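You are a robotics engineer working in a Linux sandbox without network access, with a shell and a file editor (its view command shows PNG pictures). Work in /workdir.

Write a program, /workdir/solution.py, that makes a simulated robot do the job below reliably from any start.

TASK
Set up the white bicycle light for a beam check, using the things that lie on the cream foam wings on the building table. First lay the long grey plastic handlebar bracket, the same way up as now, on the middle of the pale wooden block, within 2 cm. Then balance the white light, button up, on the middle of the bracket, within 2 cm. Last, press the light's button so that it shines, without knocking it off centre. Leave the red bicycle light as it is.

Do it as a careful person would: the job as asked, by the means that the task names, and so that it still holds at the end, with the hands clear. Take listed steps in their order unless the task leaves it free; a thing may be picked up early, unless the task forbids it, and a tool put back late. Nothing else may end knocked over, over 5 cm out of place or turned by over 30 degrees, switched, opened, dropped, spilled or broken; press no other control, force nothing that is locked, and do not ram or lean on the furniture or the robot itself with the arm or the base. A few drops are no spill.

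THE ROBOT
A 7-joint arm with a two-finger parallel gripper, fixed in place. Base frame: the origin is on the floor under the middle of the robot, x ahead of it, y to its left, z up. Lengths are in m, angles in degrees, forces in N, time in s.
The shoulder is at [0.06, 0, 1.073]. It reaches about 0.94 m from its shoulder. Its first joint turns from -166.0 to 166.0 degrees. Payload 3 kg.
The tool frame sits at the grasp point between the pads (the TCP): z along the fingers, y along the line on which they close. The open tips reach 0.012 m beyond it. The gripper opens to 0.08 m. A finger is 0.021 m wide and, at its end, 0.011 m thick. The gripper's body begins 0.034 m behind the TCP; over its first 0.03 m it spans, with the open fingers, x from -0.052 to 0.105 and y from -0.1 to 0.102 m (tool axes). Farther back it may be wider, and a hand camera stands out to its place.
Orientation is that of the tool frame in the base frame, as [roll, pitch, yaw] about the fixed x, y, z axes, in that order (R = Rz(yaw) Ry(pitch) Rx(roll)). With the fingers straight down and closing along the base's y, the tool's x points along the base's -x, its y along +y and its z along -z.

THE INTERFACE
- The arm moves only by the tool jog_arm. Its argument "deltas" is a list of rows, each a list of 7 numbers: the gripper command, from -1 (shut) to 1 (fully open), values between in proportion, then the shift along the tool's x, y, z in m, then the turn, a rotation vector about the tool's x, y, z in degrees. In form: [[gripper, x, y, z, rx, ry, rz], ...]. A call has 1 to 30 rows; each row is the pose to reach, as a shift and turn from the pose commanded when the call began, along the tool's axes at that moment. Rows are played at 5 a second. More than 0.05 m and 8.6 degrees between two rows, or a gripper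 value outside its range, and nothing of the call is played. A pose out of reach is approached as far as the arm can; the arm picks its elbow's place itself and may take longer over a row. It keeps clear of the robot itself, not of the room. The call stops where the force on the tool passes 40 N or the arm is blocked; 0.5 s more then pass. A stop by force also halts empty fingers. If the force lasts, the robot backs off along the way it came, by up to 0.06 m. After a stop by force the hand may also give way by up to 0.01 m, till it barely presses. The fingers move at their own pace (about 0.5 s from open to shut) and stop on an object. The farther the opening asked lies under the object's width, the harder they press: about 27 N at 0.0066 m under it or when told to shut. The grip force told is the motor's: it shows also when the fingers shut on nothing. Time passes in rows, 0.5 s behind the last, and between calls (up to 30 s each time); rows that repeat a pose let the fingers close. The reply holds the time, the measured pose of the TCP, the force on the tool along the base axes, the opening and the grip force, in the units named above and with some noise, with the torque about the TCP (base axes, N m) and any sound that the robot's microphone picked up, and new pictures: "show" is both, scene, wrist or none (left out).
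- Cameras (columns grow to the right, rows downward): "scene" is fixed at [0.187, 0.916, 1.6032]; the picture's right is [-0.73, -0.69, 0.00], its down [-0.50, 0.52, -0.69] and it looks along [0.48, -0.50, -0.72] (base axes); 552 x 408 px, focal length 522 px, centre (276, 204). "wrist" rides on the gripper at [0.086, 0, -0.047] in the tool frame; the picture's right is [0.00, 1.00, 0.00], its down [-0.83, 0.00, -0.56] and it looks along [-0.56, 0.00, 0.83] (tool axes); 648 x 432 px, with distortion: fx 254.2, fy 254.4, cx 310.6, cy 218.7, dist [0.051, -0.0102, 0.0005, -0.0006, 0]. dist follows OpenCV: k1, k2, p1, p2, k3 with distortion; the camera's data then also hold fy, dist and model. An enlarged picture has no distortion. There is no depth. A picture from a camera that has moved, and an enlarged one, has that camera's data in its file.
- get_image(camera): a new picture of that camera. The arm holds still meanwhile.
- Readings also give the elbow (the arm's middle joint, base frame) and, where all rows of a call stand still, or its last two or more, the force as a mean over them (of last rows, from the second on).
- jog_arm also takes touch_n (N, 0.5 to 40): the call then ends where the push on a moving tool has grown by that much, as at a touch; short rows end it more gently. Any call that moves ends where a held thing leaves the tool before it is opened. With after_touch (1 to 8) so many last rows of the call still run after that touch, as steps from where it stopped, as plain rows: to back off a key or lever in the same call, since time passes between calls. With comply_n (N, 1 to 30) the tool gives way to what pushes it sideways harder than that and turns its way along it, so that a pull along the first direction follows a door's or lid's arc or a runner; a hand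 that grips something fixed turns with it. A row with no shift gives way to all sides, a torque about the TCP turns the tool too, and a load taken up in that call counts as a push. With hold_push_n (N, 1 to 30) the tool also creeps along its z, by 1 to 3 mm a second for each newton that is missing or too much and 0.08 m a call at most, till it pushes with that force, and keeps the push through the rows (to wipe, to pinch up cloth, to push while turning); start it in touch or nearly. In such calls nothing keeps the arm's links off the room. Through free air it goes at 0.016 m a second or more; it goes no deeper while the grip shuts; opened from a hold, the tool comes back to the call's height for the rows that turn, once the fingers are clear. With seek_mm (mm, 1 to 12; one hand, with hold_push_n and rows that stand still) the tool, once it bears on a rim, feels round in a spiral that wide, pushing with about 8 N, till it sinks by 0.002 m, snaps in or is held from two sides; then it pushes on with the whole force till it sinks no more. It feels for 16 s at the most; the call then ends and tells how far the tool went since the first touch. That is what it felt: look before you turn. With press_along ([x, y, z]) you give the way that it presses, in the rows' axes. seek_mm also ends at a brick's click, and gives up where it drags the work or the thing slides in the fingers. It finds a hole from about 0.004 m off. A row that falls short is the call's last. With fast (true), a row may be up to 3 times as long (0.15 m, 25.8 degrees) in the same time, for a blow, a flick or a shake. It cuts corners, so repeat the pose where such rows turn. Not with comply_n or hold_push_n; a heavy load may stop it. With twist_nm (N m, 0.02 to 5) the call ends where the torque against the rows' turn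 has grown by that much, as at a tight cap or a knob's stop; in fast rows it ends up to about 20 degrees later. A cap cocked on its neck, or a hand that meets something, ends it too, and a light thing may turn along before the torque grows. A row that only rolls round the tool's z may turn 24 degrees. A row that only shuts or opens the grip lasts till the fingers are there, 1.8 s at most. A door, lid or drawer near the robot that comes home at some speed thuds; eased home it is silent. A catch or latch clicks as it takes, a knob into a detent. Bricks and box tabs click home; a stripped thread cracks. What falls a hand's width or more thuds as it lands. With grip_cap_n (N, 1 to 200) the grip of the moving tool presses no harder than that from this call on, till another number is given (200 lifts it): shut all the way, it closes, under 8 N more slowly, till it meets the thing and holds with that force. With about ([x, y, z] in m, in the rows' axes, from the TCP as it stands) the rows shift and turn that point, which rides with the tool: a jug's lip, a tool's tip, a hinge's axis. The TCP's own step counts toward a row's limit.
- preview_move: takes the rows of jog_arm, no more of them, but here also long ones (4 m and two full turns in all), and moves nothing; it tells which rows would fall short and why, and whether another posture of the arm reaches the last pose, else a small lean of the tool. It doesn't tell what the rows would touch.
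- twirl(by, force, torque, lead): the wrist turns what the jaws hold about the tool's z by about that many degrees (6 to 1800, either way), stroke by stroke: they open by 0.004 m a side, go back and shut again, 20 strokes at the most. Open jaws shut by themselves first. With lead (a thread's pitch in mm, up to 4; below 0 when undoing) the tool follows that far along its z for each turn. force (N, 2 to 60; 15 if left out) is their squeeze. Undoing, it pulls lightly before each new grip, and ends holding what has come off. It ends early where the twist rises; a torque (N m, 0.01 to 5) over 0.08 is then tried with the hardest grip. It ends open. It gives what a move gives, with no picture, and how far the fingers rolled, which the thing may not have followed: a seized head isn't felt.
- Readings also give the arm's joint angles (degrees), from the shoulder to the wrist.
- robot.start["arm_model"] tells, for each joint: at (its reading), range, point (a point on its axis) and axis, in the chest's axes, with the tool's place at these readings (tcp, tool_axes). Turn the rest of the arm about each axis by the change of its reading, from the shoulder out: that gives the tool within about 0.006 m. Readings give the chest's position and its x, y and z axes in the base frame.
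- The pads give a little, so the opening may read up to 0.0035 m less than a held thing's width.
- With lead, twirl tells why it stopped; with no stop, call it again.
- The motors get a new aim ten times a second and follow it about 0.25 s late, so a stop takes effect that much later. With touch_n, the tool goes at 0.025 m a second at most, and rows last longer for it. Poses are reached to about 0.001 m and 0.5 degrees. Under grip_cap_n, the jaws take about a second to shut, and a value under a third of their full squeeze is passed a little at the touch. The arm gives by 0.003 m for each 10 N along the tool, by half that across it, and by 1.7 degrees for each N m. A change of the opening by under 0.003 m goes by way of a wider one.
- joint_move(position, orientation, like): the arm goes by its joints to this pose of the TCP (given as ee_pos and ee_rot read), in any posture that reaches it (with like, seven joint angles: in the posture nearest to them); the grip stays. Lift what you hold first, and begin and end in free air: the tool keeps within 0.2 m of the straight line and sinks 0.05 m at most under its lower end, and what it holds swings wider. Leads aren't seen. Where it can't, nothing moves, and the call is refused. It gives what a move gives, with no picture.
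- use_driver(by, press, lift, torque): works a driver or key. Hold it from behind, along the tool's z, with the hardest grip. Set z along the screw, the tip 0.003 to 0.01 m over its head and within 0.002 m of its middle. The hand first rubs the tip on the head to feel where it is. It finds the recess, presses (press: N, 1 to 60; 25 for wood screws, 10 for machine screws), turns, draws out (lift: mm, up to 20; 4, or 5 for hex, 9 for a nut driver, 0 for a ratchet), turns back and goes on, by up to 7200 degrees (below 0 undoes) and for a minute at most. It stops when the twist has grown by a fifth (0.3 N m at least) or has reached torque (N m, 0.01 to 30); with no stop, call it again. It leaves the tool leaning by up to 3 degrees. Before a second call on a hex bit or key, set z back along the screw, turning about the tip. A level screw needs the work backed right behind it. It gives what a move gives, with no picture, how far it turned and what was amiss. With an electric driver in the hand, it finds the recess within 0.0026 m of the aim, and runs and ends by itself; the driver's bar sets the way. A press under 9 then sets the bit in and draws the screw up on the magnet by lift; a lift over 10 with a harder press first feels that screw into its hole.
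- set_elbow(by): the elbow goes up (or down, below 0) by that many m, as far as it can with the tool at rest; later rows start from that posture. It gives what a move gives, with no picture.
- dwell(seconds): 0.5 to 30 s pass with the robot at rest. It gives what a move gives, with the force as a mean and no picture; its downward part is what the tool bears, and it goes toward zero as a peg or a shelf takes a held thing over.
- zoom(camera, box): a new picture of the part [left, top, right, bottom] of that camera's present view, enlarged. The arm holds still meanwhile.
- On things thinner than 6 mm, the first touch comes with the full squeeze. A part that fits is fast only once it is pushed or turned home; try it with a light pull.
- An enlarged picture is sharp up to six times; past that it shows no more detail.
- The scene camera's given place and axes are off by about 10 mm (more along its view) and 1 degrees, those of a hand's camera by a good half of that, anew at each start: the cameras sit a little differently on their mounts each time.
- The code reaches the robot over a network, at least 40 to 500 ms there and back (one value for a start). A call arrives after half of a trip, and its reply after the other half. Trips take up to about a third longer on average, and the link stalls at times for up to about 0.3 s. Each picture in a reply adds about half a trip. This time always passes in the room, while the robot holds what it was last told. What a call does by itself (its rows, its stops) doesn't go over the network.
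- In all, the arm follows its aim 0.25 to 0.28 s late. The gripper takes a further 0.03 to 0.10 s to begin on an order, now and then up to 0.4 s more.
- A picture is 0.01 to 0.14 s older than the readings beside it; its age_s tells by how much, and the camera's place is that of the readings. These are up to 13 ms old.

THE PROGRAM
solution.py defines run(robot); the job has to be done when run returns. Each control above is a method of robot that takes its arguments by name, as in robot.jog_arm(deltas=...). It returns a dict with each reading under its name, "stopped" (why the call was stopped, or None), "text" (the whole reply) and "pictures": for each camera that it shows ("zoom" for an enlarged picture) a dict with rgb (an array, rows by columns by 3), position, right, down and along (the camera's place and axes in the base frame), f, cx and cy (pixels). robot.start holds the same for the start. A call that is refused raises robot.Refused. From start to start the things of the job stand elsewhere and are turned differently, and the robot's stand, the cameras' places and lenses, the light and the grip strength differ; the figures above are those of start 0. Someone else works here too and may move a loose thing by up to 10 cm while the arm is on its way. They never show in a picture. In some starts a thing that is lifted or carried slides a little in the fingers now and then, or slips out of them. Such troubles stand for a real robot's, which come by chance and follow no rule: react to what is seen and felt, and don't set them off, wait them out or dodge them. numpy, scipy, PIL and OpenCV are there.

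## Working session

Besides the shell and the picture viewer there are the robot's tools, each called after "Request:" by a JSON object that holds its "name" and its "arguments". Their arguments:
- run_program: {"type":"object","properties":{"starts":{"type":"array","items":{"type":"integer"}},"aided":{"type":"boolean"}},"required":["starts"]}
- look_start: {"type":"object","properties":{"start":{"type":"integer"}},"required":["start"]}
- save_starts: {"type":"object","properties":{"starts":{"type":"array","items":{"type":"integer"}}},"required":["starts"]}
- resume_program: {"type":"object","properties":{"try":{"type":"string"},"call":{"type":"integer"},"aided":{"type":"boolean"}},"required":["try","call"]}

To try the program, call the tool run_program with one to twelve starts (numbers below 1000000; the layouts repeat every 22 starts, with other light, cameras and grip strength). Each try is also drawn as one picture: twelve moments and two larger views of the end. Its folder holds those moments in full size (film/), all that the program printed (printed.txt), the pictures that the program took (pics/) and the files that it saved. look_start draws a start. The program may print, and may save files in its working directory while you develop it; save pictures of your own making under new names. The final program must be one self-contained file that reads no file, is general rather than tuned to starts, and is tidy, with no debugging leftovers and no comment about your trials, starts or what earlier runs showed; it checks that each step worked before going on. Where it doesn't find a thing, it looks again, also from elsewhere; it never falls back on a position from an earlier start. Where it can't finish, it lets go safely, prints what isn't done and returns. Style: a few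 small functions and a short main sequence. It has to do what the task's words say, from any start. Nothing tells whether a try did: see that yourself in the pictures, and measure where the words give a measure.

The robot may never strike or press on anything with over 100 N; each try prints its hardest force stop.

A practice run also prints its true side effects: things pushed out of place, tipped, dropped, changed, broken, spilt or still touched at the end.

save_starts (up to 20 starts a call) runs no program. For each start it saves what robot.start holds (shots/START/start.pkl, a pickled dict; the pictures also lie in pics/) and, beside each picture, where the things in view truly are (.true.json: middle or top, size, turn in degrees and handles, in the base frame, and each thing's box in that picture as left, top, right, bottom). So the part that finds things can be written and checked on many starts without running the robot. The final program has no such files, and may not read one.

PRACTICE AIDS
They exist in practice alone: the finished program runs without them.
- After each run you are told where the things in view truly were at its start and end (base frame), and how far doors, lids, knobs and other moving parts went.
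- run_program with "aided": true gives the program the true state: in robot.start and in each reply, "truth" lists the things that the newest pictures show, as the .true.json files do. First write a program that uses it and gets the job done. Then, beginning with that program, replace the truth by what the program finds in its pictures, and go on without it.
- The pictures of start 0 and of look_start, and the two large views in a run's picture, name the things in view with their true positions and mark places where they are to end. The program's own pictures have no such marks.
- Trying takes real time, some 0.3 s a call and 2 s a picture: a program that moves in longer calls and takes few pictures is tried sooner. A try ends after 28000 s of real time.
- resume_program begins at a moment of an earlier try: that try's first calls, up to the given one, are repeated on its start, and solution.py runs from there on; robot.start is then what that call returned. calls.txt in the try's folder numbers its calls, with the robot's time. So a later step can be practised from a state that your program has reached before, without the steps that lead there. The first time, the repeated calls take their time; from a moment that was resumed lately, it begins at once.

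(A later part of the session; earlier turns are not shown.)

Request:
{"name": "run_program", "arguments": {"starts": [66,67,68,69,70,71,72,73]}}

```text
start 66: the program ran to its end; ended at 242 s after 146 calls; force stops 0; side effects: none; picture: runs/033_start66/film.png
truly, at the start (base frame, m): handlebar bracket middle [0.54, 0.775, 0.896], turned -90.0 degrees; spruce block middle [0.689, 0.386, 0.901], turned 4.0 degrees; white bicycle light middle [0.496, 0.5, 0.894], turned -121.0 degrees; white light button middle [0.495, 0.498, 0.904], slid to -0.0 (shut 0.0, open 0.001); blue battery pack middle [0.293, 0.329, 0.915], turned -96.0 degrees
truly, at the end (base frame, m): handlebar bracket middle [0.692, 0.391, 0.921], turned -153.0 degrees; spruce block middle [0.689, 0.386, 0.901], turned 4.0 degrees; white bicycle light middle [0.693, 0.393, 0.939], turned -154.0 degrees; white light button middle [0.691, 0.392, 0.949], slid to -0.0 (shut 0.0, open 0.001); rubber strap middle [0.643, 0.372, 0.937], turned to -3.3 degrees (shut -85.0, open 85.0); foam wing middle [0.289, 0.432, 0.884], turned -90.0 degrees; white battery pack middle [0.344, 0.49, 0.904], turned -88.0 degrees; red light button middle [0.675, 0.65, 0.91], slid to -0.0 (shut 0.0, open 0.001); red bicycle light middle [0.672, 0.65, 0.9], turned 0.0 degrees; blue battery pack middle [0.293, 0.329, 0.915], turned -96.0 degrees; rubber strap middle [0.727, 0.631, 0.896], turned to 0.2 degrees (shut -85.0, open 85.0); fibreboard building board middle [0.373, 0.555, 0.874], turned -90.0 degrees; black battery lead middle [0.263, 0.479, 0.892], turned to -0.5 degrees (shut -70.0, open 70.0); blue battery pack middle [0.303, 0.607, 0.914], turned -94.0 degrees; black battery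 lead middle [0.217, 0.331, 0.898], turned to -0.7 degrees (shut -70.0, open 70.0); red battery lead middle [0.214, 0.345, 0.9], turned to -0.6 degrees (shut -70.0, open 70.0)
truly, parts that move: white light button slides from 0 (shut) to 1 (open) mm: -0 at the start, -0 to -0 on the way, -0 at the end; black battery lead turns from -70 (shut) to 70 (open) degrees: -0.4 at the start, -0.5 to -0.4 on the way, -0.5 at the end; balance lead turns from -80 (shut) to 80 (open) degrees: -0.9 at the start, -0.9 to -0.9 on the way, -0.9 at the end; black battery lead turns from -80 (shut) to 80 (open) degrees: 0 at the start, 0 to 0 on the way, 0 at the end; red battery lead turns from -80 (shut) to 80 (open) degrees: 0 at the start, 0 to 0 on the way, 0 at the end; black battery lead turns from -80 (shut) to 80 (open) degrees: 0 at the start, 0 to 0 on the way, 0 at the end; balance lead turns from -80 (shut) to 80 (open) degrees: -0 at the start, -0 to -0 on the way, -0 at the end; red battery lead turns from -70 (shut) to 70 (open) degrees: -0.5 at the start, -0.5 to -0.5 on the way, -0.5 at the end

start 67: the program ran to its end; ended at 315 s after 177 calls; force stops 0; side effects: none; picture: runs/033_start67/film.png
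truly, at the start (base frame, m): handlebar bracket middle [0.499, 0.735, 0.898], turned -90.0 degrees; spruce block middle [0.703, 0.38, 0.901], turned -177.0 degrees; white bicycle light middle [0.539, 0.315, 0.903], turned -156.0 degrees; white light button middle [0.536, 0.314, 0.913], slid to -0.0 (shut 0.0, open 0.001); blue battery pack middle [0.293, 0.329, 0.915], turned -96.0 degrees; foam wing middle [0.289, 0.432, 0.884], turned -90.0 degrees; balance lead middle [0.202, 0.324, 0.911], turned to -0.1 degrees (shut -80.0, open 80.0); red battery lead middle [0.214, 0.345, 0.9], turned to -0.5 degrees (shut -70.0, open 70.0); black battery lead middle [0.217, 0.331, 0.898], turned to -0.3 degrees (shut -70.0, open 70.0); white battery pack middle [0.344, 0.489, 0.904], turned -88.0 degrees; red battery lead middle [0.149, 0.364, 0.925], turned to -0.0 degrees (shut -80.0, open 80.0); black battery lead middle [0.179, 0.366, 0.902], turned to 0.0 degrees (shut -80.0, open 80.0); black battery lead middle [0.263, 0.479, 0.892], turned to -0.4 degrees (shut -70.0, open 70.0); red battery lead middle [0.259, 0.484, 0.893], turned to -0.6 degrees (shut -70.0, open 70.0); balance lead middle [0.227, 0.485, 0.9], turned to -1.0 degrees (shut -80.0, open 80.0); black battery lead middle [0.172, 0.439, 0.903], turned to 0.0 degrees (shut -80.0, open 80.0)
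truly, at the end (base frame, m): handlebar bracket middle [0.702, 0.381, 0.921], turned -155.0 degrees; spruce block middle [0.703, 0.38, 0.901], turned -177.0 degrees; white bicycle light middle [0.703, 0.379, 0.94], turned -156.0 degrees; white light button middle [0.7, 0.378, 0.95], slid to -0.0 (shut 0.0, open 0.001); rubber strap middle [0.651, 0.361, 0.937], turned to -2.0 degrees (shut -85.0, open 85.0); foam wing middle [0.289, 0.432, 0.884], turned -90.0 degrees; white battery pack middle [0.344, 0.49, 0.904], turned -88.0 degrees; red light button middle [0.675, 0.65, 0.91], slid to -0.0 (shut 0.0, open 0.001); red bicycle light middle [0.672, 0.65, 0.9], turned 0.0 degrees; rubber strap middle [0.727, 0.631, 0.896], turned to 0.2 degrees (shut -85.0, open 85.0); blue battery pack middle [0.293, 0.329, 0.915], turned -96.0 degrees; fibreboard building board middle [0.373, 0.555, 0.874], turned -90.0 degrees; blue battery pack middle [0.303, 0.607, 0.914], turned -94.0 degrees; red battery lead middle [0.214, 0.345, 0.9], turned to -0.6 degrees (shut -70.0, open 70.0); balance lead middle [0.227, 0.485, 0.899], turned to -1.9 degrees (shut -80.0, open 80.0); balance lead middle [0.202, 0.324, 0.91], turned to -0.7 degrees (shut -80.0, open 80.0)
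truly, parts that move: white light button slides from 0 (shut) to 1 (open) mm: -0 at the start, -0 to -0 on the way, -0 at the end; balance lead turns from -80 (shut) to 80 (open) degrees: -0.1 at the start, -0.7 to -0.1 on the way, -0.7 at the end; red battery lead turns from -70 (shut) to 70 (open) degrees: -0.5 at the start, -0.6 to -0.5 on the way, -0.6 at the end; black battery lead turns from -70 (shut) to 70 (open) degrees: -0.3 at the start, -0.3 to -0.3 on the way, -0.3 at the end; red battery lead turns from -80 (shut) to 80 (open) degrees: -0 at the start, -0 to -0 on the way, -0 at the end; black battery lead turns from -80 (shut) to 80 (open) degrees: 0 at the start, 0 to 0 on the way, 0 at the end; black battery lead turns from -70 (shut) to 70 (open) degrees: -0.4 at the start, -0.4 to -0.4 on the way, -0.4 at the end; red battery lead turns from -70 (shut) to 70 (open) degrees: -0.6 at the start, -0.8 to -0.6 on the way, -0.8 at the end

start 68: the program ran to its end; ended at 225 s after 120 calls; force stops 0; side effects: none; picture: runs/033_start68/film.png
truly, at the start (base frame, m): handlebar bracket middle [0.454, 0.7, 0.902], turned -90.0 degrees; spruce block middle [0.779, 0.436, 0.901], turned -176.0 degrees; white bicycle light middle [0.451, 0.473, 0.898], turned -146.0 degrees; white light button middle [0.448, 0.472, 0.908], slid to -0.0 (shut 0.0, open 0.001); blue battery pack middle [0.293, 0.379, 0.915], turned -96.0 degrees
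truly, at the end (base frame, m): handlebar bracket middle [0.777, 0.437, 0.921], turned -153.0 degrees; spruce block middle [0.779, 0.436, 0.901], turned -176.0 degrees; white bicycle light middle [0.777, 0.437, 0.94], turned -152.0 degrees; white light button middle [0.774, 0.437, 0.95], slid to -0.0 (shut 0.0, open 0.001); rubber strap middle [0.727, 0.416, 0.936], turned to 0.9 degrees (shut -85.0, open 85.0); rubber strap middle [0.727, 0.681, 0.896], turned to 0.2 degrees (shut -85.0, open 85.0); red light button middle [0.675, 0.7, 0.91], slid to -0.0 (shut 0.0, open 0.001); red bicycle light middle [0.672, 0.7, 0.9], turned 0.0 degrees; foam wing middle [0.289, 0.482, 0.884], turned -90.0 degrees; white battery pack middle [0.344, 0.54, 0.904], turned -88.0 degrees; blue battery pack middle [0.293, 0.379, 0.915], turned -96.0 degrees
truly, parts that move: white light button slides from 0 (shut) to 1 (open) mm: -0 at the start, -0 to -0 on the way, -0 at the end; black battery lead turns from -70 (shut) to 70 (open) degrees: -0.4 at the start, -0.5 to -0.4 on the way, -0.5 at the end; balance lead turns from -80 (shut) to 80 (open) degrees: -0.9 at the start, -1 to -0.9 on the way, -1 at the end; rubber strap turns from -85 (shut) to 85 (open) degrees: 0.2 at the start, 0.2 to 0.2 on the way, 0.2 at the end; red battery lead turns from -70 (shut) to 70 (open) degrees: -0.5 at the start, -0.6 to -0.5 on the way, -0.6 at the end; balance lead turns from -80 (shut) to 80 (open) degrees: -0.1 at the start, -0.1 to -0.1 on the way, -0.1 at the end; red battery lead turns from -80 (shut) to 80 (open) degrees: -0 at the start, -0 to -0 on the way, -0 at the end; black battery lead turns from -80 (shut) to 80 (open) degrees: 0 at the start, 0 to 0 on the way, 0 at the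 end

start 69: the program ran to its end; ended at 277 s after 171 calls; force stops 0; side effects: none; picture: runs/033_start69/film.png
truly, at the start (base frame, m): handlebar bracket middle [0.963, 0.132, 0.896], turned -135.0 degrees; spruce block middle [0.743, -0.162, 0.9], turned -45.0 degrees; white bicycle light middle [0.775, -0.066, 0.894], turned 86.0 degrees; white light button middle [0.776, -0.062, 0.904], slid to -0.0 (shut 0.0, open 0.001); blue battery pack middle [0.44, 0.026, 0.915], turned -141.0 degrees; balance lead middle [0.372, 0.087, 0.911], turned to -0.1 degrees (shut -80.0, open 80.0); black battery lead middle [0.388, 0.081, 0.898], turned to -0.3 degrees (shut -70.0, open 70.0); red battery lead middle [0.395, 0.093, 0.9], turned to -0.5 degrees (shut -70.0, open 70.0); red battery lead middle [0.363, 0.152, 0.925], turned to -0.0 degrees (shut -80.0, open 80.0); black battery lead middle [0.385, 0.132, 0.902], turned to 0.0 degrees (shut -80.0, open 80.0); black battery lead middle [0.346, 0.158, 0.913], turned to -0.0 degrees (shut -80.0, open 80.0); red battery lead middle [0.314, 0.166, 0.922], turned to -0.3 degrees (shut -70.0, open 70.0); foam wing middle [0.509, 0.101, 0.884], turned -135.0 degrees; black battery lead middle [0.311, 0.157, 0.915], turned to -0.2 degrees (shut -70.0, open 70.0); red battery lead middle [0.394, 0.155, 0.894], turned to 0.0 degrees (shut -80.0, open 80.0); balance lead middle [0.318, 0.151, 0.905], turned to -0.1 degrees (shut -80.0, open 80.0)
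truly, at the end (base frame, m): handlebar bracket middle [0.745, -0.16, 0.919], turned 162.0 degrees; spruce block middle [0.743, -0.162, 0.9], turned -45.0 degrees; white bicycle light middle [0.749, -0.158, 0.938], turned 161.0 degrees; white light button middle [0.747, -0.157, 0.947], slid to -0.0 (shut 0.0, open 0.001); rubber strap middle [0.699, -0.137, 0.936], turned to -4.8 degrees (shut -85.0, open 85.0); foam wing middle [0.51, 0.101, 0.884], turned -135.0 degrees; white battery pack middle [0.589, 0.103, 0.904], turned -133.0 degrees; blue battery pack middle [0.44, 0.026, 0.915], turned -141.0 degrees; red light button middle [0.937, -0.017, 0.91], slid to -0.0 (shut 0.0, open 0.001); red bicycle light middle [0.935, -0.015, 0.9], turned -45.0 degrees; fibreboard building board middle [0.656, 0.129, 0.874], turned -135.0 degrees; blue battery pack middle [0.644, 0.215, 0.914], turned -139.0 degrees; rubber strap middle [0.96, -0.068, 0.896], turned to 0.2 degrees (shut -85.0, open 85.0); red battery lead middle [0.395, 0.093, 0.9], turned to -0.6 degrees (shut -70.0, open 70.0); black battery lead middle [0.388, 0.081, 0.898], turned to -0.9 degrees (shut -70.0, open 70.0); balance lead middle [0.372, 0.087, 0.91], turned to -0.6 degrees (shut -80.0, open 80.0)
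truly, parts that move: white light button slides from 0 (shut) to 1 (open) mm: -0 at the start, -0 to -0 on the way, -0 at the end; balance lead turns from -80 (shut) to 80 (open) degrees: -0.1 at the start, -0.1 to -0.1 on the way, -0.1 at the end; black battery lead turns from -70 (shut) to 70 (open) degrees: -0.3 at the start, -0.9 to -0.3 on the way, -0.9 at the end; red battery lead turns from -70 (shut) to 70 (open) degrees: -0.5 at the start, -0.6 to -0.5 on the way, -0.6 at the end; red battery lead turns from -80 (shut) to 80 (open) degrees: -0 at the start, -0 to -0 on the way, -0 at the end; black battery lead turns from -80 (shut) to 80 (open) degrees: 0 at the start, 0 to 0 on the way, 0 at the end; black battery lead turns from -80 (shut) to 80 (open) degrees: -0 at the start, -0 to -0 on the way, -0 at the end; red battery lead turns from -70 (shut) to 70 (open) degrees: -0.3 at the start, -0.3 to -0.3 on the way, -0.3 at the end

start 70: the program ran to its end; ended at 251 s after 142 calls; force stops 0; side effects: none; picture: runs/033_start70/film.png
truly, at the start (base frame, m): handlebar bracket middle [0.404, 0.659, 0.902], turned -90.0 degrees; spruce block middle [0.659, 0.398, 0.9], turned -2.0 degrees; white bicycle light middle [0.563, 0.497, 0.895], turned 62.0 degrees; white light button middle [0.564, 0.5, 0.904], slid to -0.0 (shut 0.0, open 0.001); blue battery pack middle [0.293, 0.329, 0.915], turned -96.0 degrees; balance lead middle [0.202, 0.324, 0.911], turned to -0.1 degrees (shut -80.0, open 80.0); black battery lead middle [0.217, 0.331, 0.898], turned to -0.3 degrees (shut -70.0, open 70.0); red battery lead middle [0.214, 0.345, 0.9], turned to -0.5 degrees (shut -70.0, open 70.0); red battery lead middle [0.149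, 0.364, 0.925], turned to -0.0 degrees (shut -80.0, open 80.0); black battery lead middle [0.179, 0.366, 0.902], turned to 0.0 degrees (shut -80.0, open 80.0); black battery lead middle [0.133, 0.357, 0.913], turned to -0.0 degrees (shut -80.0, open 80.0); red battery lead middle [0.105, 0.339, 0.922], turned to -0.3 degrees (shut -70.0, open 70.0); foam wing middle [0.289, 0.432, 0.884], turned -90.0 degrees; balance lead middle [0.118, 0.331, 0.905], turned to -0.1 degrees (shut -80.0, open 80.0); red battery lead middle [0.169, 0.388, 0.894], turned to 0.0 degrees (shut -80.0, open 80.0); black battery lead middle [0.172, 0.439, 0.903], turned to 0.0 degrees (shut -80.0, open 80.0)
truly, at the end (base frame, m): handlebar bracket middle [0.661, 0.398, 0.92], turned -151.0 degrees; spruce block middle [0.659, 0.398, 0.9], turned -2.0 degrees; white bicycle light middle [0.66, 0.398, 0.939], turned -155.0 degrees; white light button middle [0.657, 0.398, 0.949], slid to -0.0 (shut 0.0, open 0.001); rubber strap middle [0.609, 0.379, 0.936], turned to -2.7 degrees (shut -85.0, open 85.0); foam wing middle [0.289, 0.432, 0.884], turned -90.0 degrees; white battery pack middle [0.344, 0.49, 0.904], turned -88.0 degrees; blue battery pack middle [0.293, 0.329, 0.915], turned -96.0 degrees; red light button middle [0.675, 0.651, 0.91], slid to -0.0 (shut 0.0, open 0.001); red bicycle light middle [0.672, 0.65, 0.9], turned 0.0 degrees; rubber strap middle [0.727, 0.631, 0.896], turned to 0.2 degrees (shut -85.0, open 85.0); fibreboard building board middle [0.372, 0.555, 0.874], turned -90.0 degrees; blue battery pack middle [0.303, 0.607, 0.914], turned -94.0 degrees; red battery lead middle [0.214, 0.345, 0.9], turned to -0.6 degrees (shut -70.0, open 70.0); balance lead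 middle [0.227, 0.485, 0.899], turned to -1.7 degrees (shut -80.0, open 80.0); balance lead middle [0.202, 0.324, 0.91], turned to -0.6 degrees (shut -80.0, open 80.0)
truly, parts that move: white light button slides from 0 (shut) to 1 (open) mm: -0 at the start, -0 to -0 on the way, -0 at the end; balance lead turns from -80 (shut) to 80 (open) degrees: -0.1 at the start, -0.6 to -0.1 on the way, -0.6 at the end; black battery lead turns from -70 (shut) to 70 (open) degrees: -0.3 at the start, -0.3 to -0.3 on the way, -0.3 at the end; red battery lead turns from -70 (shut) to 70 (open) degrees: -0.5 at the start, -0.6 to -0.5 on the way, -0.6 at the end; red battery lead turns from -80 (shut) to 80 (open) degrees: -0 at the start, -0 to -0 on the way, -0 at the end; black battery lead turns from -80 (shut) to 80 (open) degrees: 0 at the start, 0 to 0 on the way, 0 at the end; black battery lead turns from -80 (shut) to 80 (open) degrees: -0 at the start, -0 to -0 on the way, -0 at the end; red battery lead turns from -70 (shut) to 70 (open) degrees: -0.3 at the start, -0.3 to -0.3 on the way, -0.3 at the end

start 71: the program ran to its end; ended at 336 s after 146 calls; force stops 0; side effects: none; picture: runs/033_start71/film.png
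truly, at the start (base frame, m): handlebar bracket middle [0.491, 0.633, 0.903], turned -90.0 degrees; spruce block middle [0.64, 0.41, 0.9], turned 0.0 degrees; white bicycle light middle [0.523, 0.338, 0.902], turned 97.0 degrees; white light button middle [0.522, 0.342, 0.912], slid to -0.0 (shut 0.0, open 0.001); red battery lead middle [0.149, 0.364, 0.925], turned to -0.0 degrees (shut -80.0, open 80.0); balance lead middle [0.15, 0.482, 0.914], turned to -0.0 degrees (shut -80.0, open 80.0); black battery lead middle [0.172, 0.439, 0.903], turned to 0.0 degrees (shut -80.0, open 80.0); black battery lead middle [0.139, 0.471, 0.906], turned to -0.2 degrees (shut -70.0, open 70.0); black battery lead middle [0.133, 0.357, 0.913], turned to -0.0 degrees (shut -80.0, open 80.0); red battery lead middle [0.164, 0.435, 0.897], turned to 0.0 degrees (shut -80.0, open 80.0); red battery lead middle [0.105, 0.339, 0.922], turned to -0.3 degrees (shut -70.0, open 70.0); black battery lead middle [0.179, 0.366, 0.902], turned to 0.0 degrees (shut -80.0, open 80.0); red battery lead middle [0.141, 0.475, 0.899], turned to -0.2 degrees (shut -70.0, open 70.0); red battery lead middle [0.169, 0.388, 0.894], turned to 0.0 degrees (shut -80.0, open 80.0); balance lead middle [0.227, 0.485, 0.9], turned to -0.9 degrees (shut -80.0, open 80.0); black battery lead middle [0.109, 0.33, 0.915], turned to -0.2 degrees (shut -70.0, open 70.0)
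truly, at the end (base frame, m): handlebar bracket middle [0.643, 0.409, 0.92], turned 30.0 degrees; spruce block middle [0.64, 0.41, 0.9], turned 0.0 degrees; white bicycle light middle [0.642, 0.41, 0.937], turned -153.0 degrees; white light button middle [0.64, 0.41, 0.947], slid to -0.0 (shut 0.0, open 0.001); rubber strap middle [0.592, 0.389, 0.932], turned to 7.2 degrees (shut -85.0, open 85.0); foam wing middle [0.289, 0.432, 0.884], turned -90.0 degrees; white battery pack middle [0.344, 0.49, 0.904], turned -88.0 degrees; blue battery pack middle [0.293, 0.329, 0.915], turned -96.0 degrees; red bicycle light middle [0.672, 0.65, 0.9], turned 0.0 degrees; fibreboard building board middle [0.373, 0.555, 0.874], turned -90.0 degrees; blue battery pack middle [0.303, 0.607, 0.914], turned -94.0 degrees; balance lead middle [0.227, 0.485, 0.899], turned to -1.7 degrees (shut -80.0, open 80.0); red battery lead middle [0.214, 0.345, 0.9], turned to -0.6 degrees (shut -70.0, open 70.0); balance lead middle [0.202, 0.324, 0.91], turned to -0.6 degrees (shut -80.0, open 80.0); black battery lead middle [0.208, 0.475, 0.89], turned to 0.0 degrees (shut -80.0, open 80.0); foam wing middle [0.285, 0.688, 0.883], turned -90.0 degrees
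truly, parts that move: white light button slides from 0 (shut) to 1 (open) mm: -0 at the start, -0 to -0 on the way, -0 at the end; red battery lead turns from -80 (shut) to 80 (open) degrees: -0 at the start, -0 to -0 on the way, -0 at the end; balance lead turns from -80 (shut) to 80 (open) degrees: -0 at the start, -0 to -0 on the way, -0 at the end; black battery lead turns from -80 (shut) to 80 (open) degrees: 0 at the start, 0 to 0 on the way, 0 at the end; black battery lead turns from -70 (shut) to 70 (open) degrees: -0.2 at the start, -0.2 to -0.2 on the way, -0.2 at the end; black battery lead turns from -80 (shut) to 80 (open) degrees: -0 at the start, -0 to -0 on the way, -0 at the end; red battery lead turns from -80 (shut) to 80 (open) degrees: 0 at the start, 0 to 0 on the way, 0 at the end; red battery lead turns from -70 (shut) to 70 (open) degrees: -0.3 at the start, -0.3 to -0.3 on the way, -0.3 at the end

start 72: the program ran to its end; ended at 240 s after 120 calls; force stops 0; side effects: none; picture: runs/033_start72/film.png
truly, at the start (base frame, m): handlebar bracket middle [0.574, 0.675, 0.901], turned -90.0 degrees; spruce block middle [0.693, 0.437, 0.898], turned -158.0 degrees; white bicycle light middle [0.473, 0.515, 0.893], turned -14.0 degrees; white light button middle [0.476, 0.514, 0.903], slid to -0.0 (shut 0.0, open 0.001); blue battery pack middle [0.293, 0.329, 0.915], turned -96.0 degrees; foam wing middle [0.289, 0.432, 0.884], turned -90.0 degrees
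truly, at the end (base frame, m): handlebar bracket middle [0.691, 0.437, 0.918], turned -151.0 degrees; spruce block middle [0.693, 0.437, 0.898], turned -158.0 degrees; white bicycle light middle [0.687, 0.437, 0.937], turned -151.0 degrees; white light button middle [0.685, 0.436, 0.947], slid to -0.0 (shut 0.0, open 0.001); rubber strap middle [0.638, 0.414, 0.934], turned to -0.1 degrees (shut -85.0, open 85.0); foam wing middle [0.289, 0.432, 0.884], turned -90.0 degrees; white battery pack middle [0.344, 0.49, 0.904], turned -88.0 degrees; red light button middle [0.675, 0.65, 0.91], slid to -0.0 (shut 0.0, open 0.001); red bicycle light middle [0.672, 0.65, 0.9], turned 0.0 degrees; rubber strap middle [0.727, 0.631, 0.896], turned to 0.2 degrees (shut -85.0, open 85.0); blue battery pack middle [0.293, 0.329, 0.915], turned -96.0 degrees; fibreboard building board middle [0.373, 0.555, 0.874], turned -90.0 degrees; blue battery pack middle [0.303, 0.607, 0.914], turned -94.0 degrees; foam wing middle [0.285, 0.688, 0.883], turned -90.0 degrees
truly, parts that move: white light button slides from 0 (shut) to 1 (open) mm: -0 at the start, -0 to -0 on the way, -0 at the end; rubber strap turns from -85 (shut) to 85 (open) degrees: 0.2 at the start, 0.2 to 0.2 on the way, 0.2 at the end; red light button slides from 0 (shut) to 1 (open) mm: -0 at the start, -0 to -0 on the way, -0 at the end; black battery lead turns from -70 (shut) to 70 (open) degrees: -0.4 at the start, -0.4 to -0.4 on the way, -0.4 at the end; red battery lead turns from -70 (shut) to 70 (open) degrees: -0.6 at the start, -0.6 to -0.6 on the way, -0.6 at the end; balance lead turns from -80 (shut) to 80 (open) degrees: -0.9 at the start, -0.9 to -0.1 on the way, -0.9 at the end; red battery lead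 turns from -70 (shut) to 70 (open) degrees: -0.5 at the start, -0.5 to -0.5 on the way, -0.5 at the end; black battery lead turns from -80 (shut) to 80 (open) degrees: 0 at the start, 0 to 0 on the way, 0 at the end

start 73: the program ran to its end; ended at 519 s after 225 calls; force stops 0; side effects: front light tipped; front light on the floor; picture: runs/033_start73/film.png
truly, at the start (base frame, m): handlebar bracket middle [0.493, 0.682, 0.9], turned -90.0 degrees; spruce block middle [0.807, 0.468, 0.897], turned 93.0 degrees; white bicycle light middle [0.522, 0.329, 0.903], turned 164.0 degrees; white light button middle [0.519, 0.331, 0.912], slid to -0.0 (shut 0.0, open 0.001); blue battery pack middle [0.393, 0.329, 0.915], turned -96.0 degrees; balance lead middle [0.302, 0.324, 0.911], turned to -0.1 degrees (shut -80.0, open 80.0); rubber strap middle [0.471, 0.348, 0.896], turned to 0.2 degrees (shut -85.0, open 85.0); black battery lead middle [0.317, 0.331, 0.898], turned to -0.3 degrees (shut -70.0, open 70.0); red battery lead middle [0.314, 0.345, 0.9], turned to -0.5 degrees (shut -70.0, open 70.0); foam wing middle [0.389, 0.432, 0.884], turned -90.0 degrees
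truly, at the end (base frame, m): handlebar bracket middle [0.81, 0.465, 0.917], turned -154.0 degrees; spruce block middle [0.807, 0.468, 0.897], turned 93.0 degrees; white bicycle light middle [0.136, 0.23, 0.011], turned -61.0 degrees; blue battery pack middle [0.393, 0.329, 0.915], turned -96.0 degrees; balance lead middle [0.302, 0.324, 0.911], turned to -0.4 degrees (shut -80.0, open 80.0); black battery lead middle [0.317, 0.331, 0.898], turned to -0.7 degrees (shut -70.0, open 70.0); foam wing middle [0.389, 0.432, 0.884], turned -90.0 degrees
truly, parts that move: white light button slides from 0 (shut) to 1 (open) mm: -0 at the start, -0 to -0 on the way, -0 at the end; balance lead turns from -80 (shut) to 80 (open) degrees: -0.1 at the start, -1.5 to -0.1 on the way, -0.4 at the end; rubber strap turns from -85 (shut) to 85 (open) degrees: 0.2 at the start, 0 to 12.5 on the way, 0.2 at the end; black battery lead turns from -70 (shut) to 70 (open) degrees: -0.3 at the start, -0.7 to -0.3 on the way, -0.7 at the end; red battery lead turns from -70 (shut) to 70 (open) degrees: -0.5 at the start, -1 to -0.5 on the way, -1 at the end; balance lead turns from -80 (shut) to 80 (open) degrees: -0.9 at the start, -1.5 to -0.9 on the way, -1.5 at the end; black battery lead turns from -70 (shut) to 70 (open) degrees: -0.4 at the start, -0.5 to -0.4 on the way, -0.5 at the end; balance lead turns from -80 (shut) to 80 (open) degrees: -0.1 at the start, -0.4 to -0.1 on the way, -0.4 at the end
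Stopped: the white light is not to be seen the right way up
Not done: the white light is not on the middle of the bracket.
Not done: the white light is not switched on.
```

```bash
cd /workdir && ls && ls runs/033_start73 runs/033_start73/pics && cat runs/033_start73/printed.txt && cat runs/033_start73/calls.txt | head -200
```

```text
dev
dev_bak1
dev_bak2
e.sh
f.sh
fin.sh
final_v1.py
g.sh
m.py
mk.sh
mk_aided.sh
mont.py
pics
runs
shots
solution.py
start0
tab.py
tab2.py
v
runs/033_start73:
calls.txt
film
film.png
pics
printed.txt
solution.py

runs/033_start73/pics:
000_scene.json
000_scene.png
000_wrist.json
000_wrist.png
005_wrist.json
005_wrist.png
009_wrist.json
009_wrist.png
013_wrist.json
013_wrist.png
016_wrist.json
016_wrist.png
020_wrist.json
020_wrist.png
024_wrist.json
024_wrist.png
027_wrist.json
027_wrist.png
032_wrist.json
032_wrist.png
035_wrist.json
035_wrist.png
037_wrist.json
037_wrist.png
041_wrist.json
041_wrist.png
043_wrist.json
043_wrist.png
046_wrist.json
046_wrist.png
048_wrist.json
048_wrist.png
053_wrist.json
053_wrist.png
056_wrist.json
056_wrist.png
058_wrist.json
058_wrist.png
063_wrist.json
063_wrist.png
068_wrist.json
068_wrist.png
070_wrist.json
070_wrist.png
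072_wrist.json
072_wrist.png
077_wrist.json
077_wrist.png
079_wrist.json
079_wrist.png
082_wrist.json
082_wrist.png
087_wrist.json
087_wrist.png
093_wrist.json
093_wrist.png
105_wrist.json
105_wrist.png
107_wrist.json
107_wrist.png
109_wrist.json
109_wrist.png
114_wrist.json
114_wrist.png
122_wrist.json
122_wrist.png
124_wrist.json
124_wrist.png
126_wrist.json
126_wrist.png
129_wrist.json
129_wrist.png
132_wrist.json
132_wrist.png
135_wrist.json
135_wrist.png
137_wrist.json
137_wrist.png
139_wrist.json
139_wrist.png
145_wrist.json
145_wrist.png
153_wrist.json
153_wrist.png
155_wrist.json
155_wrist.png
157_wrist.json
157_wrist.png
159_wrist.json
159_wrist.png
164_wrist.json
164_wrist.png
166_wrist.json
166_wrist.png
168_wrist.json
168_wrist.png
170_wrist.json
170_wrist.png
176_wrist.json
176_wrist.png
179_wrist.json
179_wrist.png
182_wrist.json
182_wrist.png
186_wrist.json
186_wrist.png
189_wrist.json
189_wrist.png
192_wrist.json
192_wrist.png
195_wrist.json
195_wrist.png
200_wrist.json
200_wrist.png
202_wrist.json
202_wrist.png
204_wrist.json
204_wrist.png
209_wrist.json
209_wrist.png
211_wrist.json
211_wrist.png
213_wrist.json
213_wrist.png
219_wrist.json
219_wrist.png
222_wrist.json
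222_wrist.png
225_wrist.json
225_wrist.png
229_wrist.json
229_wrist.png
232_wrist.json
232_wrist.png
235_wrist.json
235_wrist.png
238_wrist.json
238_wrist.png
243_wrist.json
243_wrist.png
245_wrist.json
245_wrist.png
247_wrist.json
247_wrist.png
252_wrist.json
252_wrist.png
254_wrist.json
254_wrist.png
256_wrist.json
256_wrist.png
258_wrist.json
258_wrist.png
Stopped: the white light is not to be seen the right way up
Not done: the white light is not on the middle of the bracket.
Not done: the white light is not switched on.
1 1.7 s jog_arm
2 7.4 s joint_move
3 8.7 s jog_arm
4 9.0 s get_image
5 12.8 s joint_move
6 14.1 s jog_arm
7 14.5 s get_image
8 18.3 s joint_move
9 19.6 s jog_arm
10 19.9 s get_image
11 22.2 s joint_move
12 23.4 s jog_arm
13 23.8 s get_image
14 25.7 s joint_move
15 27.0 s jog_arm
16 27.4 s get_image
17 29.1 s joint_move
18 30.4 s jog_arm
19 30.8 s get_image
20 32.7 s joint_move
21 34.0 s jog_arm
22 34.3 s get_image
23 41.8 s joint_move
24 43.1 s jog_arm
25 46.9 s jog_arm
26 47.2 s get_image
27 48.9 s jog_arm
28 49.2 s get_image
29 51.1 s jog_arm
30 51.5 s get_image
31 69.9 s joint_move
32 71.2 s jog_arm
33 71.5 s get_image
34 73.4 s jog_arm
35 73.8 s get_image
36 75.8 s jog_arm
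37 76.2 s get_image
38 78.4 s jog_arm
39 78.8 s get_image
40 98.3 s jog_arm
41 101.0 s joint_move
42 102.3 s jog_arm
43 102.6 s get_image
44 104.5 s jog_arm
45 104.9 s get_image
46 106.8 s jog_arm
47 107.1 s get_image
48 114.1 s jog_arm
49 116.0 s joint_move
50 117.7 s jog_arm
51 118.1 s get_image
52 119.8 s jog_arm
53 121.5 s joint_move
54 122.8 s jog_arm
55 123.2 s get_image
56 125.0 s jog_arm
57 125.4 s get_image
58 127.2 s jog_arm
59 127.7 s get_image
60 133.7 s joint_move
61 135.0 s jog_arm
62 138.0 s jog_arm
63 138.4 s get_image
64 140.3 s jog_arm
65 140.7 s get_image
66 142.6 s jog_arm
67 143.0 s get_image
68 149.0 s jog_arm
69 150.9 s joint_move
70 152.4 s jog_arm
71 152.7 s get_image
72 156.2 s jog_arm
73 158.5 s jog_arm
74 160.2 s jog_arm
75 164.1 s jog_arm
76 164.4 s get_image
77 168.3 s jog_arm
78 170.4 s jog_arm
79 172.1 s jog_arm
80 173.8 s jog_arm
81 175.5 s jog_arm
82 177.1 s jog_arm
83 179.0 s joint_move
84 180.3 s jog_arm
85 183.9 s jog_arm
86 184.3 s get_image
87 186.2 s jog_arm
88 186.6 s get_image
89 188.5 s jog_arm
90 188.8 s get_image
91 195.2 s jog_arm
92 197.9 s joint_move
93 199.4 s jog_arm
94 199.7 s get_image
95 201.9 s jog_arm
96 204.2 s jog_arm
97 205.8 s jog_arm
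98 208.2 s jog_arm
99 210.7 s joint_move
100 212.0 s jog_arm
101 212.3 s get_image
102 214.3 s jog_arm
103 214.7 s get_image
104 216.8 s jog_arm
105 217.2 s get_image
106 219.4 s jog_arm
107 219.8 s get_image
108 227.5 s joint_move
109 228.7 s jog_arm
110 229.1 s get_image
111 231.0 s jog_arm
112 231.3 s get_image
113 233.5 s jog_arm
114 233.9 s get_image
115 236.5 s jog_arm
116 236.9 s get_image
117 245.0 s jog_arm
118 246.2 s jog_arm
119 248.6 s joint_move
120 250.0 s jog_arm
121 250.5 s get_image
122 252.6 s jog_arm
123 255.0 s jog_arm
124 256.7 s jog_arm
125 259.0 s jog_arm
126 262.4 s joint_move
127 263.7 s jog_arm
128 264.1 s get_image
129 266.0 s jog_arm
130 266.4 s get_image
131 268.4 s jog_arm
132 268.9 s get_image
133 271.5 s jog_arm
134 271.8 s get_image
135 290.6 s jog_arm
136 293.2 s joint_move
137 294.5 s jog_arm
138 294.9 s get_image
139 296.7 s jog_arm
140 297.1 s get_image
141 299.2 s jog_arm
142 299.7 s get_image
143 302.0 s jog_arm
144 302.4 s get_image
145 321.4 s jog_arm
146 323.7 s jog_arm
147 325.8 s joint_move
148 327.1 s jog_arm
149 327.4 s get_image
150 331.3 s joint_move
151 332.5 s jog_arm
152 332.9 s get_image
153 336.7 s joint_move
154 338.0 s jog_arm
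155 338.4 s get_image
156 340.6 s joint_move
157 341.9 s jog_arm
158 342.3 s get_image
159 344.1 s joint_move
160 345.4 s jog_arm
161 345.8 s get_image
162 348.4 s joint_move
163 350.4 s jog_arm
164 350.8 s get_image
165 353.4 s joint_move
166 355.4 s jog_arm
167 355.9 s get_image
168 364.0 s joint_move
169 365.3 s jog_arm
170 369.2 s jog_arm
171 369.6 s get_image
172 371.5 s jog_arm
173 371.9 s get_image
174 373.7 s jog_arm
175 374.0 s get_image
176 395.0 s jog_arm
177 397.8 s joint_move
178 399.8 s jog_arm
179 400.2 s get_image
180 402.2 s jog_arm
181 402.5 s get_image
182 404.4 s jog_arm
183 404.8 s get_image
184 418.1 s jog_arm
185 420.4 s jog_arm
186 423.9 s joint_move
187 426.0 s jog_arm
188 426.4 s get_image
189 430.2 s joint_move
190 431.5 s jog_arm
191 431.9 s get_image
192 435.7 s joint_move
193 437.0 s jog_arm
194 437.4 s get_image
195 439.6 s joint_move
196 440.9 s jog_arm
197 441.2 s get_image
198 443.2 s joint_move
199 444.4 s jog_arm
200 444.8 s get_image
```

```bash
cd /workdir && cat dev/a_head.py dev/b_motion.py
```

```text
"""Lay the bracket on the wooden block, balance the white light on it and switch the light on."""
from collections import namedtuple
from functools import cache, cached_property
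from itertools import chain, combinations, product

import cv2
import numpy as np
from scipy.optimize import least_squares
from scipy.spatial.transform import Rotation

UP = np.array([0.0, 0.0, 1.0])
SHOULDER = np.array([0.06, 0.0, 1.073])
CAMERA = np.array([0.086, 0.0, -0.047])   # hand camera in the tool frame
CAMERA_DOWN = 34                          # the lean at which that camera looks straight down
WING_Z = 0.89                             # rough height of the wings; true heights are measured
TRAVEL_Z = 1.0                            # the hand passes over everything on the wings here
UPRIGHT_FIRST = sorted(range(-14, 41, 2), key=abs)   # the leans for fingertip work
SURVEY = ((25, 0.6, 0, 16), (0, 0.57, -80, 30), (-25, 0.6, 0, 16),   # (swing, reach, turn, lean)
          (-28, 0.71, 0, 42), (-9, 0.72, 0, 42), (9, 0.72, 0, 42), (28, 0.71, 0, 42))

# A Spot is the middle of a thing's top, the heading of its length, and raised points around it.
Spot = namedtuple("Spot", "pos yaw around", defaults=[np.zeros((0, 3))])
# A Grip is a hand pose, the width gripped, how far the thing's middle lies ahead of the TCP,
# and the thing's heading from the hand's.
Grip = namedtuple("Grip", "pos az lean width ahead turn")

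# A Thing's look from above is painted on the wing's colour as patches, in mm: (x, y, half length,
# half width, squareness, colour). It rests on the wing or at one of its other levels. Grips and
# ends are places for the fingers: (distance along it, width, dislike).
Thing = namedtuple("Thing", "name length width height strap levels tone patches grips ends")
WING = (222, 212, 188)
BLOCK = Thing("wooden block", 0.16, 0.09, 0.018, 0, (0,), 1, (
    (0, 0, 80, 45, 30, (218, 193, 142)), (0, -35, 80, 8, 30, (202, 153, 90)),
    (0, 27, 80, 6, 30, (202, 154, 95)), (0, 9, 13, 13, 2, (184, 147, 90))), (), ())
BRACKET = Thing("bracket", 0.085, 0.036, 0.019, 0, (0, 0.018), 0, (
    (4, 0, 30, 14, 30, (121, 115, 116)), (-24.5, 0, 17.5, 17.5, 2, (150, 138, 140)),
    (-27, -8.5, 4, 1, 30, (50, 44, 44)), (35.5, 0, 5.5, 15.5, 8, (44, 39, 36))),
    ((0.007, 0.028, 0), (-0.0245, 0.036, 2)), ((0.036, 0.032, 0), (-0.0245, 0.036, 0)))
LIGHT = Thing("white light", 0.05, 0.031, 0.017, 0.08, (0, 0.018, 0.04), 0, (
    (33, -4.5, 12, 2, 8, (95, 84, 68)), (33, 9, 12, 2, 8, (95, 84, 68)),
    (0, 0, 24.5, 15, 4, (215, 207, 207)), (3, 0, 13, 9, 2, (75, 66, 64)),
    (3, 0, 11.7, 7.7, 2, (215, 207, 207)), (3, 0, 9.5, 6, 2, (167, 157, 157)),
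    (-17, 0, 2.3, 4.5, 8, (95, 86, 88))),
    ((0, 0.03, 0), (-0.007, 0.03, 0.5), (0.007, 0.03, 0.5)), ())
# The light on either of its sides, with its button to the left (1) or right (-1) of its length.
TIPPED = {side: Thing("white light on its side", 0.05, 0.02, 0.031, 0, (0, 0.018), 0, (
    (0, 0, 24.5, 8.2, 8, (215, 207, 207)), (7.5, -3.5 * side, 7.3, 3.6, 6, (115, 98, 84))), (), ())
    for side in (1, -1)}
BUTTON, LENS = 0.003, -0.0265             # along the light, from its middle


class Unfinished(Exception):
    """The job cannot go on."""


# ---------------------------------------------------------------- arm
# An attitude of the hand is (az, lean): the heading of its camera side, and how far the fingers
# point that way from straight down. The fingers always close along a level line.

def heading(angle):
    return np.array([np.cos(np.radians(angle)), np.sin(np.radians(angle)), 0.0])


def bearing(pos):
    return np.degrees(np.arctan2(pos[1] - SHOULDER[1], pos[0] - SHOULDER[0]))


def radius(pos):
    return np.hypot(*(pos - SHOULDER)[:2])


def level_gap(a, b):
    return np.hypot(*(a - b)[:2])


def wrap(angle, low=-180.0):
    return (angle - low) % 360 + low


def attitude(az, lean):
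    return Rotation.from_euler("xyz", [180, -lean, az], degrees=True)


def reachable(pos, az, lean):
    """Whether the arm is long enough for this pose and its last joint turns far enough."""
    axis = attitude(az, lean).apply(UP)
    wrist = pos - 0.207 * axis - SHOULDER
    along = wrist @ axis
    stretch = np.hypot(along, np.linalg.norm(wrist - along * axis) - 0.088)
    return stretch < 0.7145 and not 22 < wrap(az - bearing(pos)) < 80


def tip_drop(lean):
    """How far the fingertips reach below the TCP."""
    return 0.013 * np.cos(np.radians(lean)) + 0.0105 * abs(np.sin(np.radians(lean)))


def posture(model, pos, az, lean):
    """Joint angles for a pose, with the elbow up and every joint off its stops."""
    joints = list(zip(np.array(model["point"]) + UP * SHOULDER[2], np.array(model["axis"])))
    tool = Rotation.from_matrix(np.transpose(model["tool_axes"]))

    def miss(angles):
        tcp, turn = np.array(model["tcp"]) + UP * SHOULDER[2], tool
        for (point, axis), change in list(zip(joints, angles - model["at"]))[::-1]:
            step = Rotation.from_rotvec(axis * change, degrees=True)
            tcp, turn = point + step.apply(tcp - point), step * turn
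        twist = (turn * attitude(az, lean).inv()).as_rotvec(degrees=True)
        return [*(tcp - pos) * 1000, *twist, angles[2] / 100]

    low, high = np.transpose(model["range"]) + [[4], [-4]]
    low[3] = 27
    seed = [bearing(pos), 25, 0, 95, 0, 60 - lean, wrap(bearing(pos) - az - 180, -230)]
    return least_squares(miss, np.clip(seed, low + 1, high - 1), bounds=(low, high), max_nfev=40).x


def line(start, goal, step=0.03):
    """Poses (x, y, z, az, lean) from start to goal, turning the way that the last joint allows."""
    start, goal = np.array(start, float), np.array(goal, float)
    twists = [wrap(pose[3] - bearing(pose[:3]), -309) for pose in (start, goal)]
    goal[3] = start[3] + twists[1] - twists[0] + wrap(bearing(goal[:3]) - bearing(start[:3]))
    span = goal - start
    count = int(max(np.linalg.norm(span[:3]) / step, np.hypot(*span[3:]) / 7.5)) + 1
    return list(np.linspace(start, goal, count + 1)[1:])


def overhead(pos, height):
    """The point at this height over pos; drawn in far out, where reach ends and furniture stands."""
    inward = np.clip(radius(pos) - 0.72, 0, height - pos[2])
    return pos + UP * (height - pos[2]) - heading(bearing(pos)) * inward


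class Hand:
    """The robot's hand, moved in the base frame."""

    def __init__(self, robot):
        self.robot, self.reply, self.opening = robot, robot.start, 0.08
        self.mount = np.zeros(6)   # error of the hand camera: shift and turn in its own axes
        self.views = []            # the first pictures, from which that error is found
        self.dropped = False       # whether the thing last held slipped out

    pos = property(lambda self: np.array(self.reply["ee_pos"]))
    az = property(lambda self: self.reply["ee_rot"][2])
    lean = property(lambda self: -self.reply["ee_rot"][1])
    pose = property(lambda self: np.array([*self.pos, self.az, self.lean]))
    width = property(lambda self: self.reply["grip_width"])
    holding = property(lambda self: self.opening == 0 and self.width > 0.01)

    def offsets(self, poses):
        """The shifts and turns, in the tool's own axes, that lead to the poses."""
        back = Rotation.from_euler("xyz", self.reply["ee_rot"], degrees=True).inv()
        return np.array([[*back.apply(pose[:3] - self.pos),
                          *(back * attitude(*pose[3:])).as_rotvec(degrees=True)] for pose in poses])

    def jog(self, offsets, **options):
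        rows, held = np.insert(offsets, 0, self.opening / 0.04 - 1, axis=1), self.holding
        self.reply = self.robot.jog_arm(deltas=rows.tolist(), **options)
        if held:
            self.dropped = not self.holding

    def follow(self, path, **options):
        """Pass through the poses; True if nothing stopped the hand."""
        path = [*path, path[-1]]
        for first in range(0, len(path), 30):
            part = path[first:first + 30]
            lead_in = self.offsets(part)[0]
            if np.linalg.norm(lead_in[3:]) > 8.5:   # a stop has left the hand askew
                self.jog(np.linspace(0, lead_in, 12), **options)
            self.jog(self.offsets(part), **options)
            if self.reply["stopped"] or np.linalg.norm(self.pos - part[-1][:3]) > 0.012:
                return False
        return True

    def move(self, pos, step=0.03, **options):
        return self.follow(line(self.pose, [*pos, self.az, self.lean], step), **options)

    def feel(self, pos, force=4.0, step=0.005):
        """Go slowly to pos; True if the hand got there without touching anything."""
        return self.move(pos, step, touch_n=force)

    def open_to(self, opening):
        self.opening = opening
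        self.jog(np.zeros((3, 6)))

    def travel(self, pos, az, lean):
        """Rise towards the robot, cross over the things and come down to pos from the same side."""
        height = max(TRAVEL_Z, pos[2])
        if self.pos[2] < height - 0.015:
            self.move(overhead(self.pos, height))
        over = overhead(pos, height)
        like = posture(self.robot.start["arm_model"], over, az, lean)
        try:
            self.reply = self.robot.joint_move(position=over.tolist(), like=like.tolist(),
                                               orientation=[180, float(-lean), float(wrap(az))])
        except self.robot.Refused:
            self.follow(line(self.pose, [*over, az, lean]))
        return level_gap(self.pos, over) < 0.03 and self.follow(line(self.pose, [*pos, az, lean]))
```

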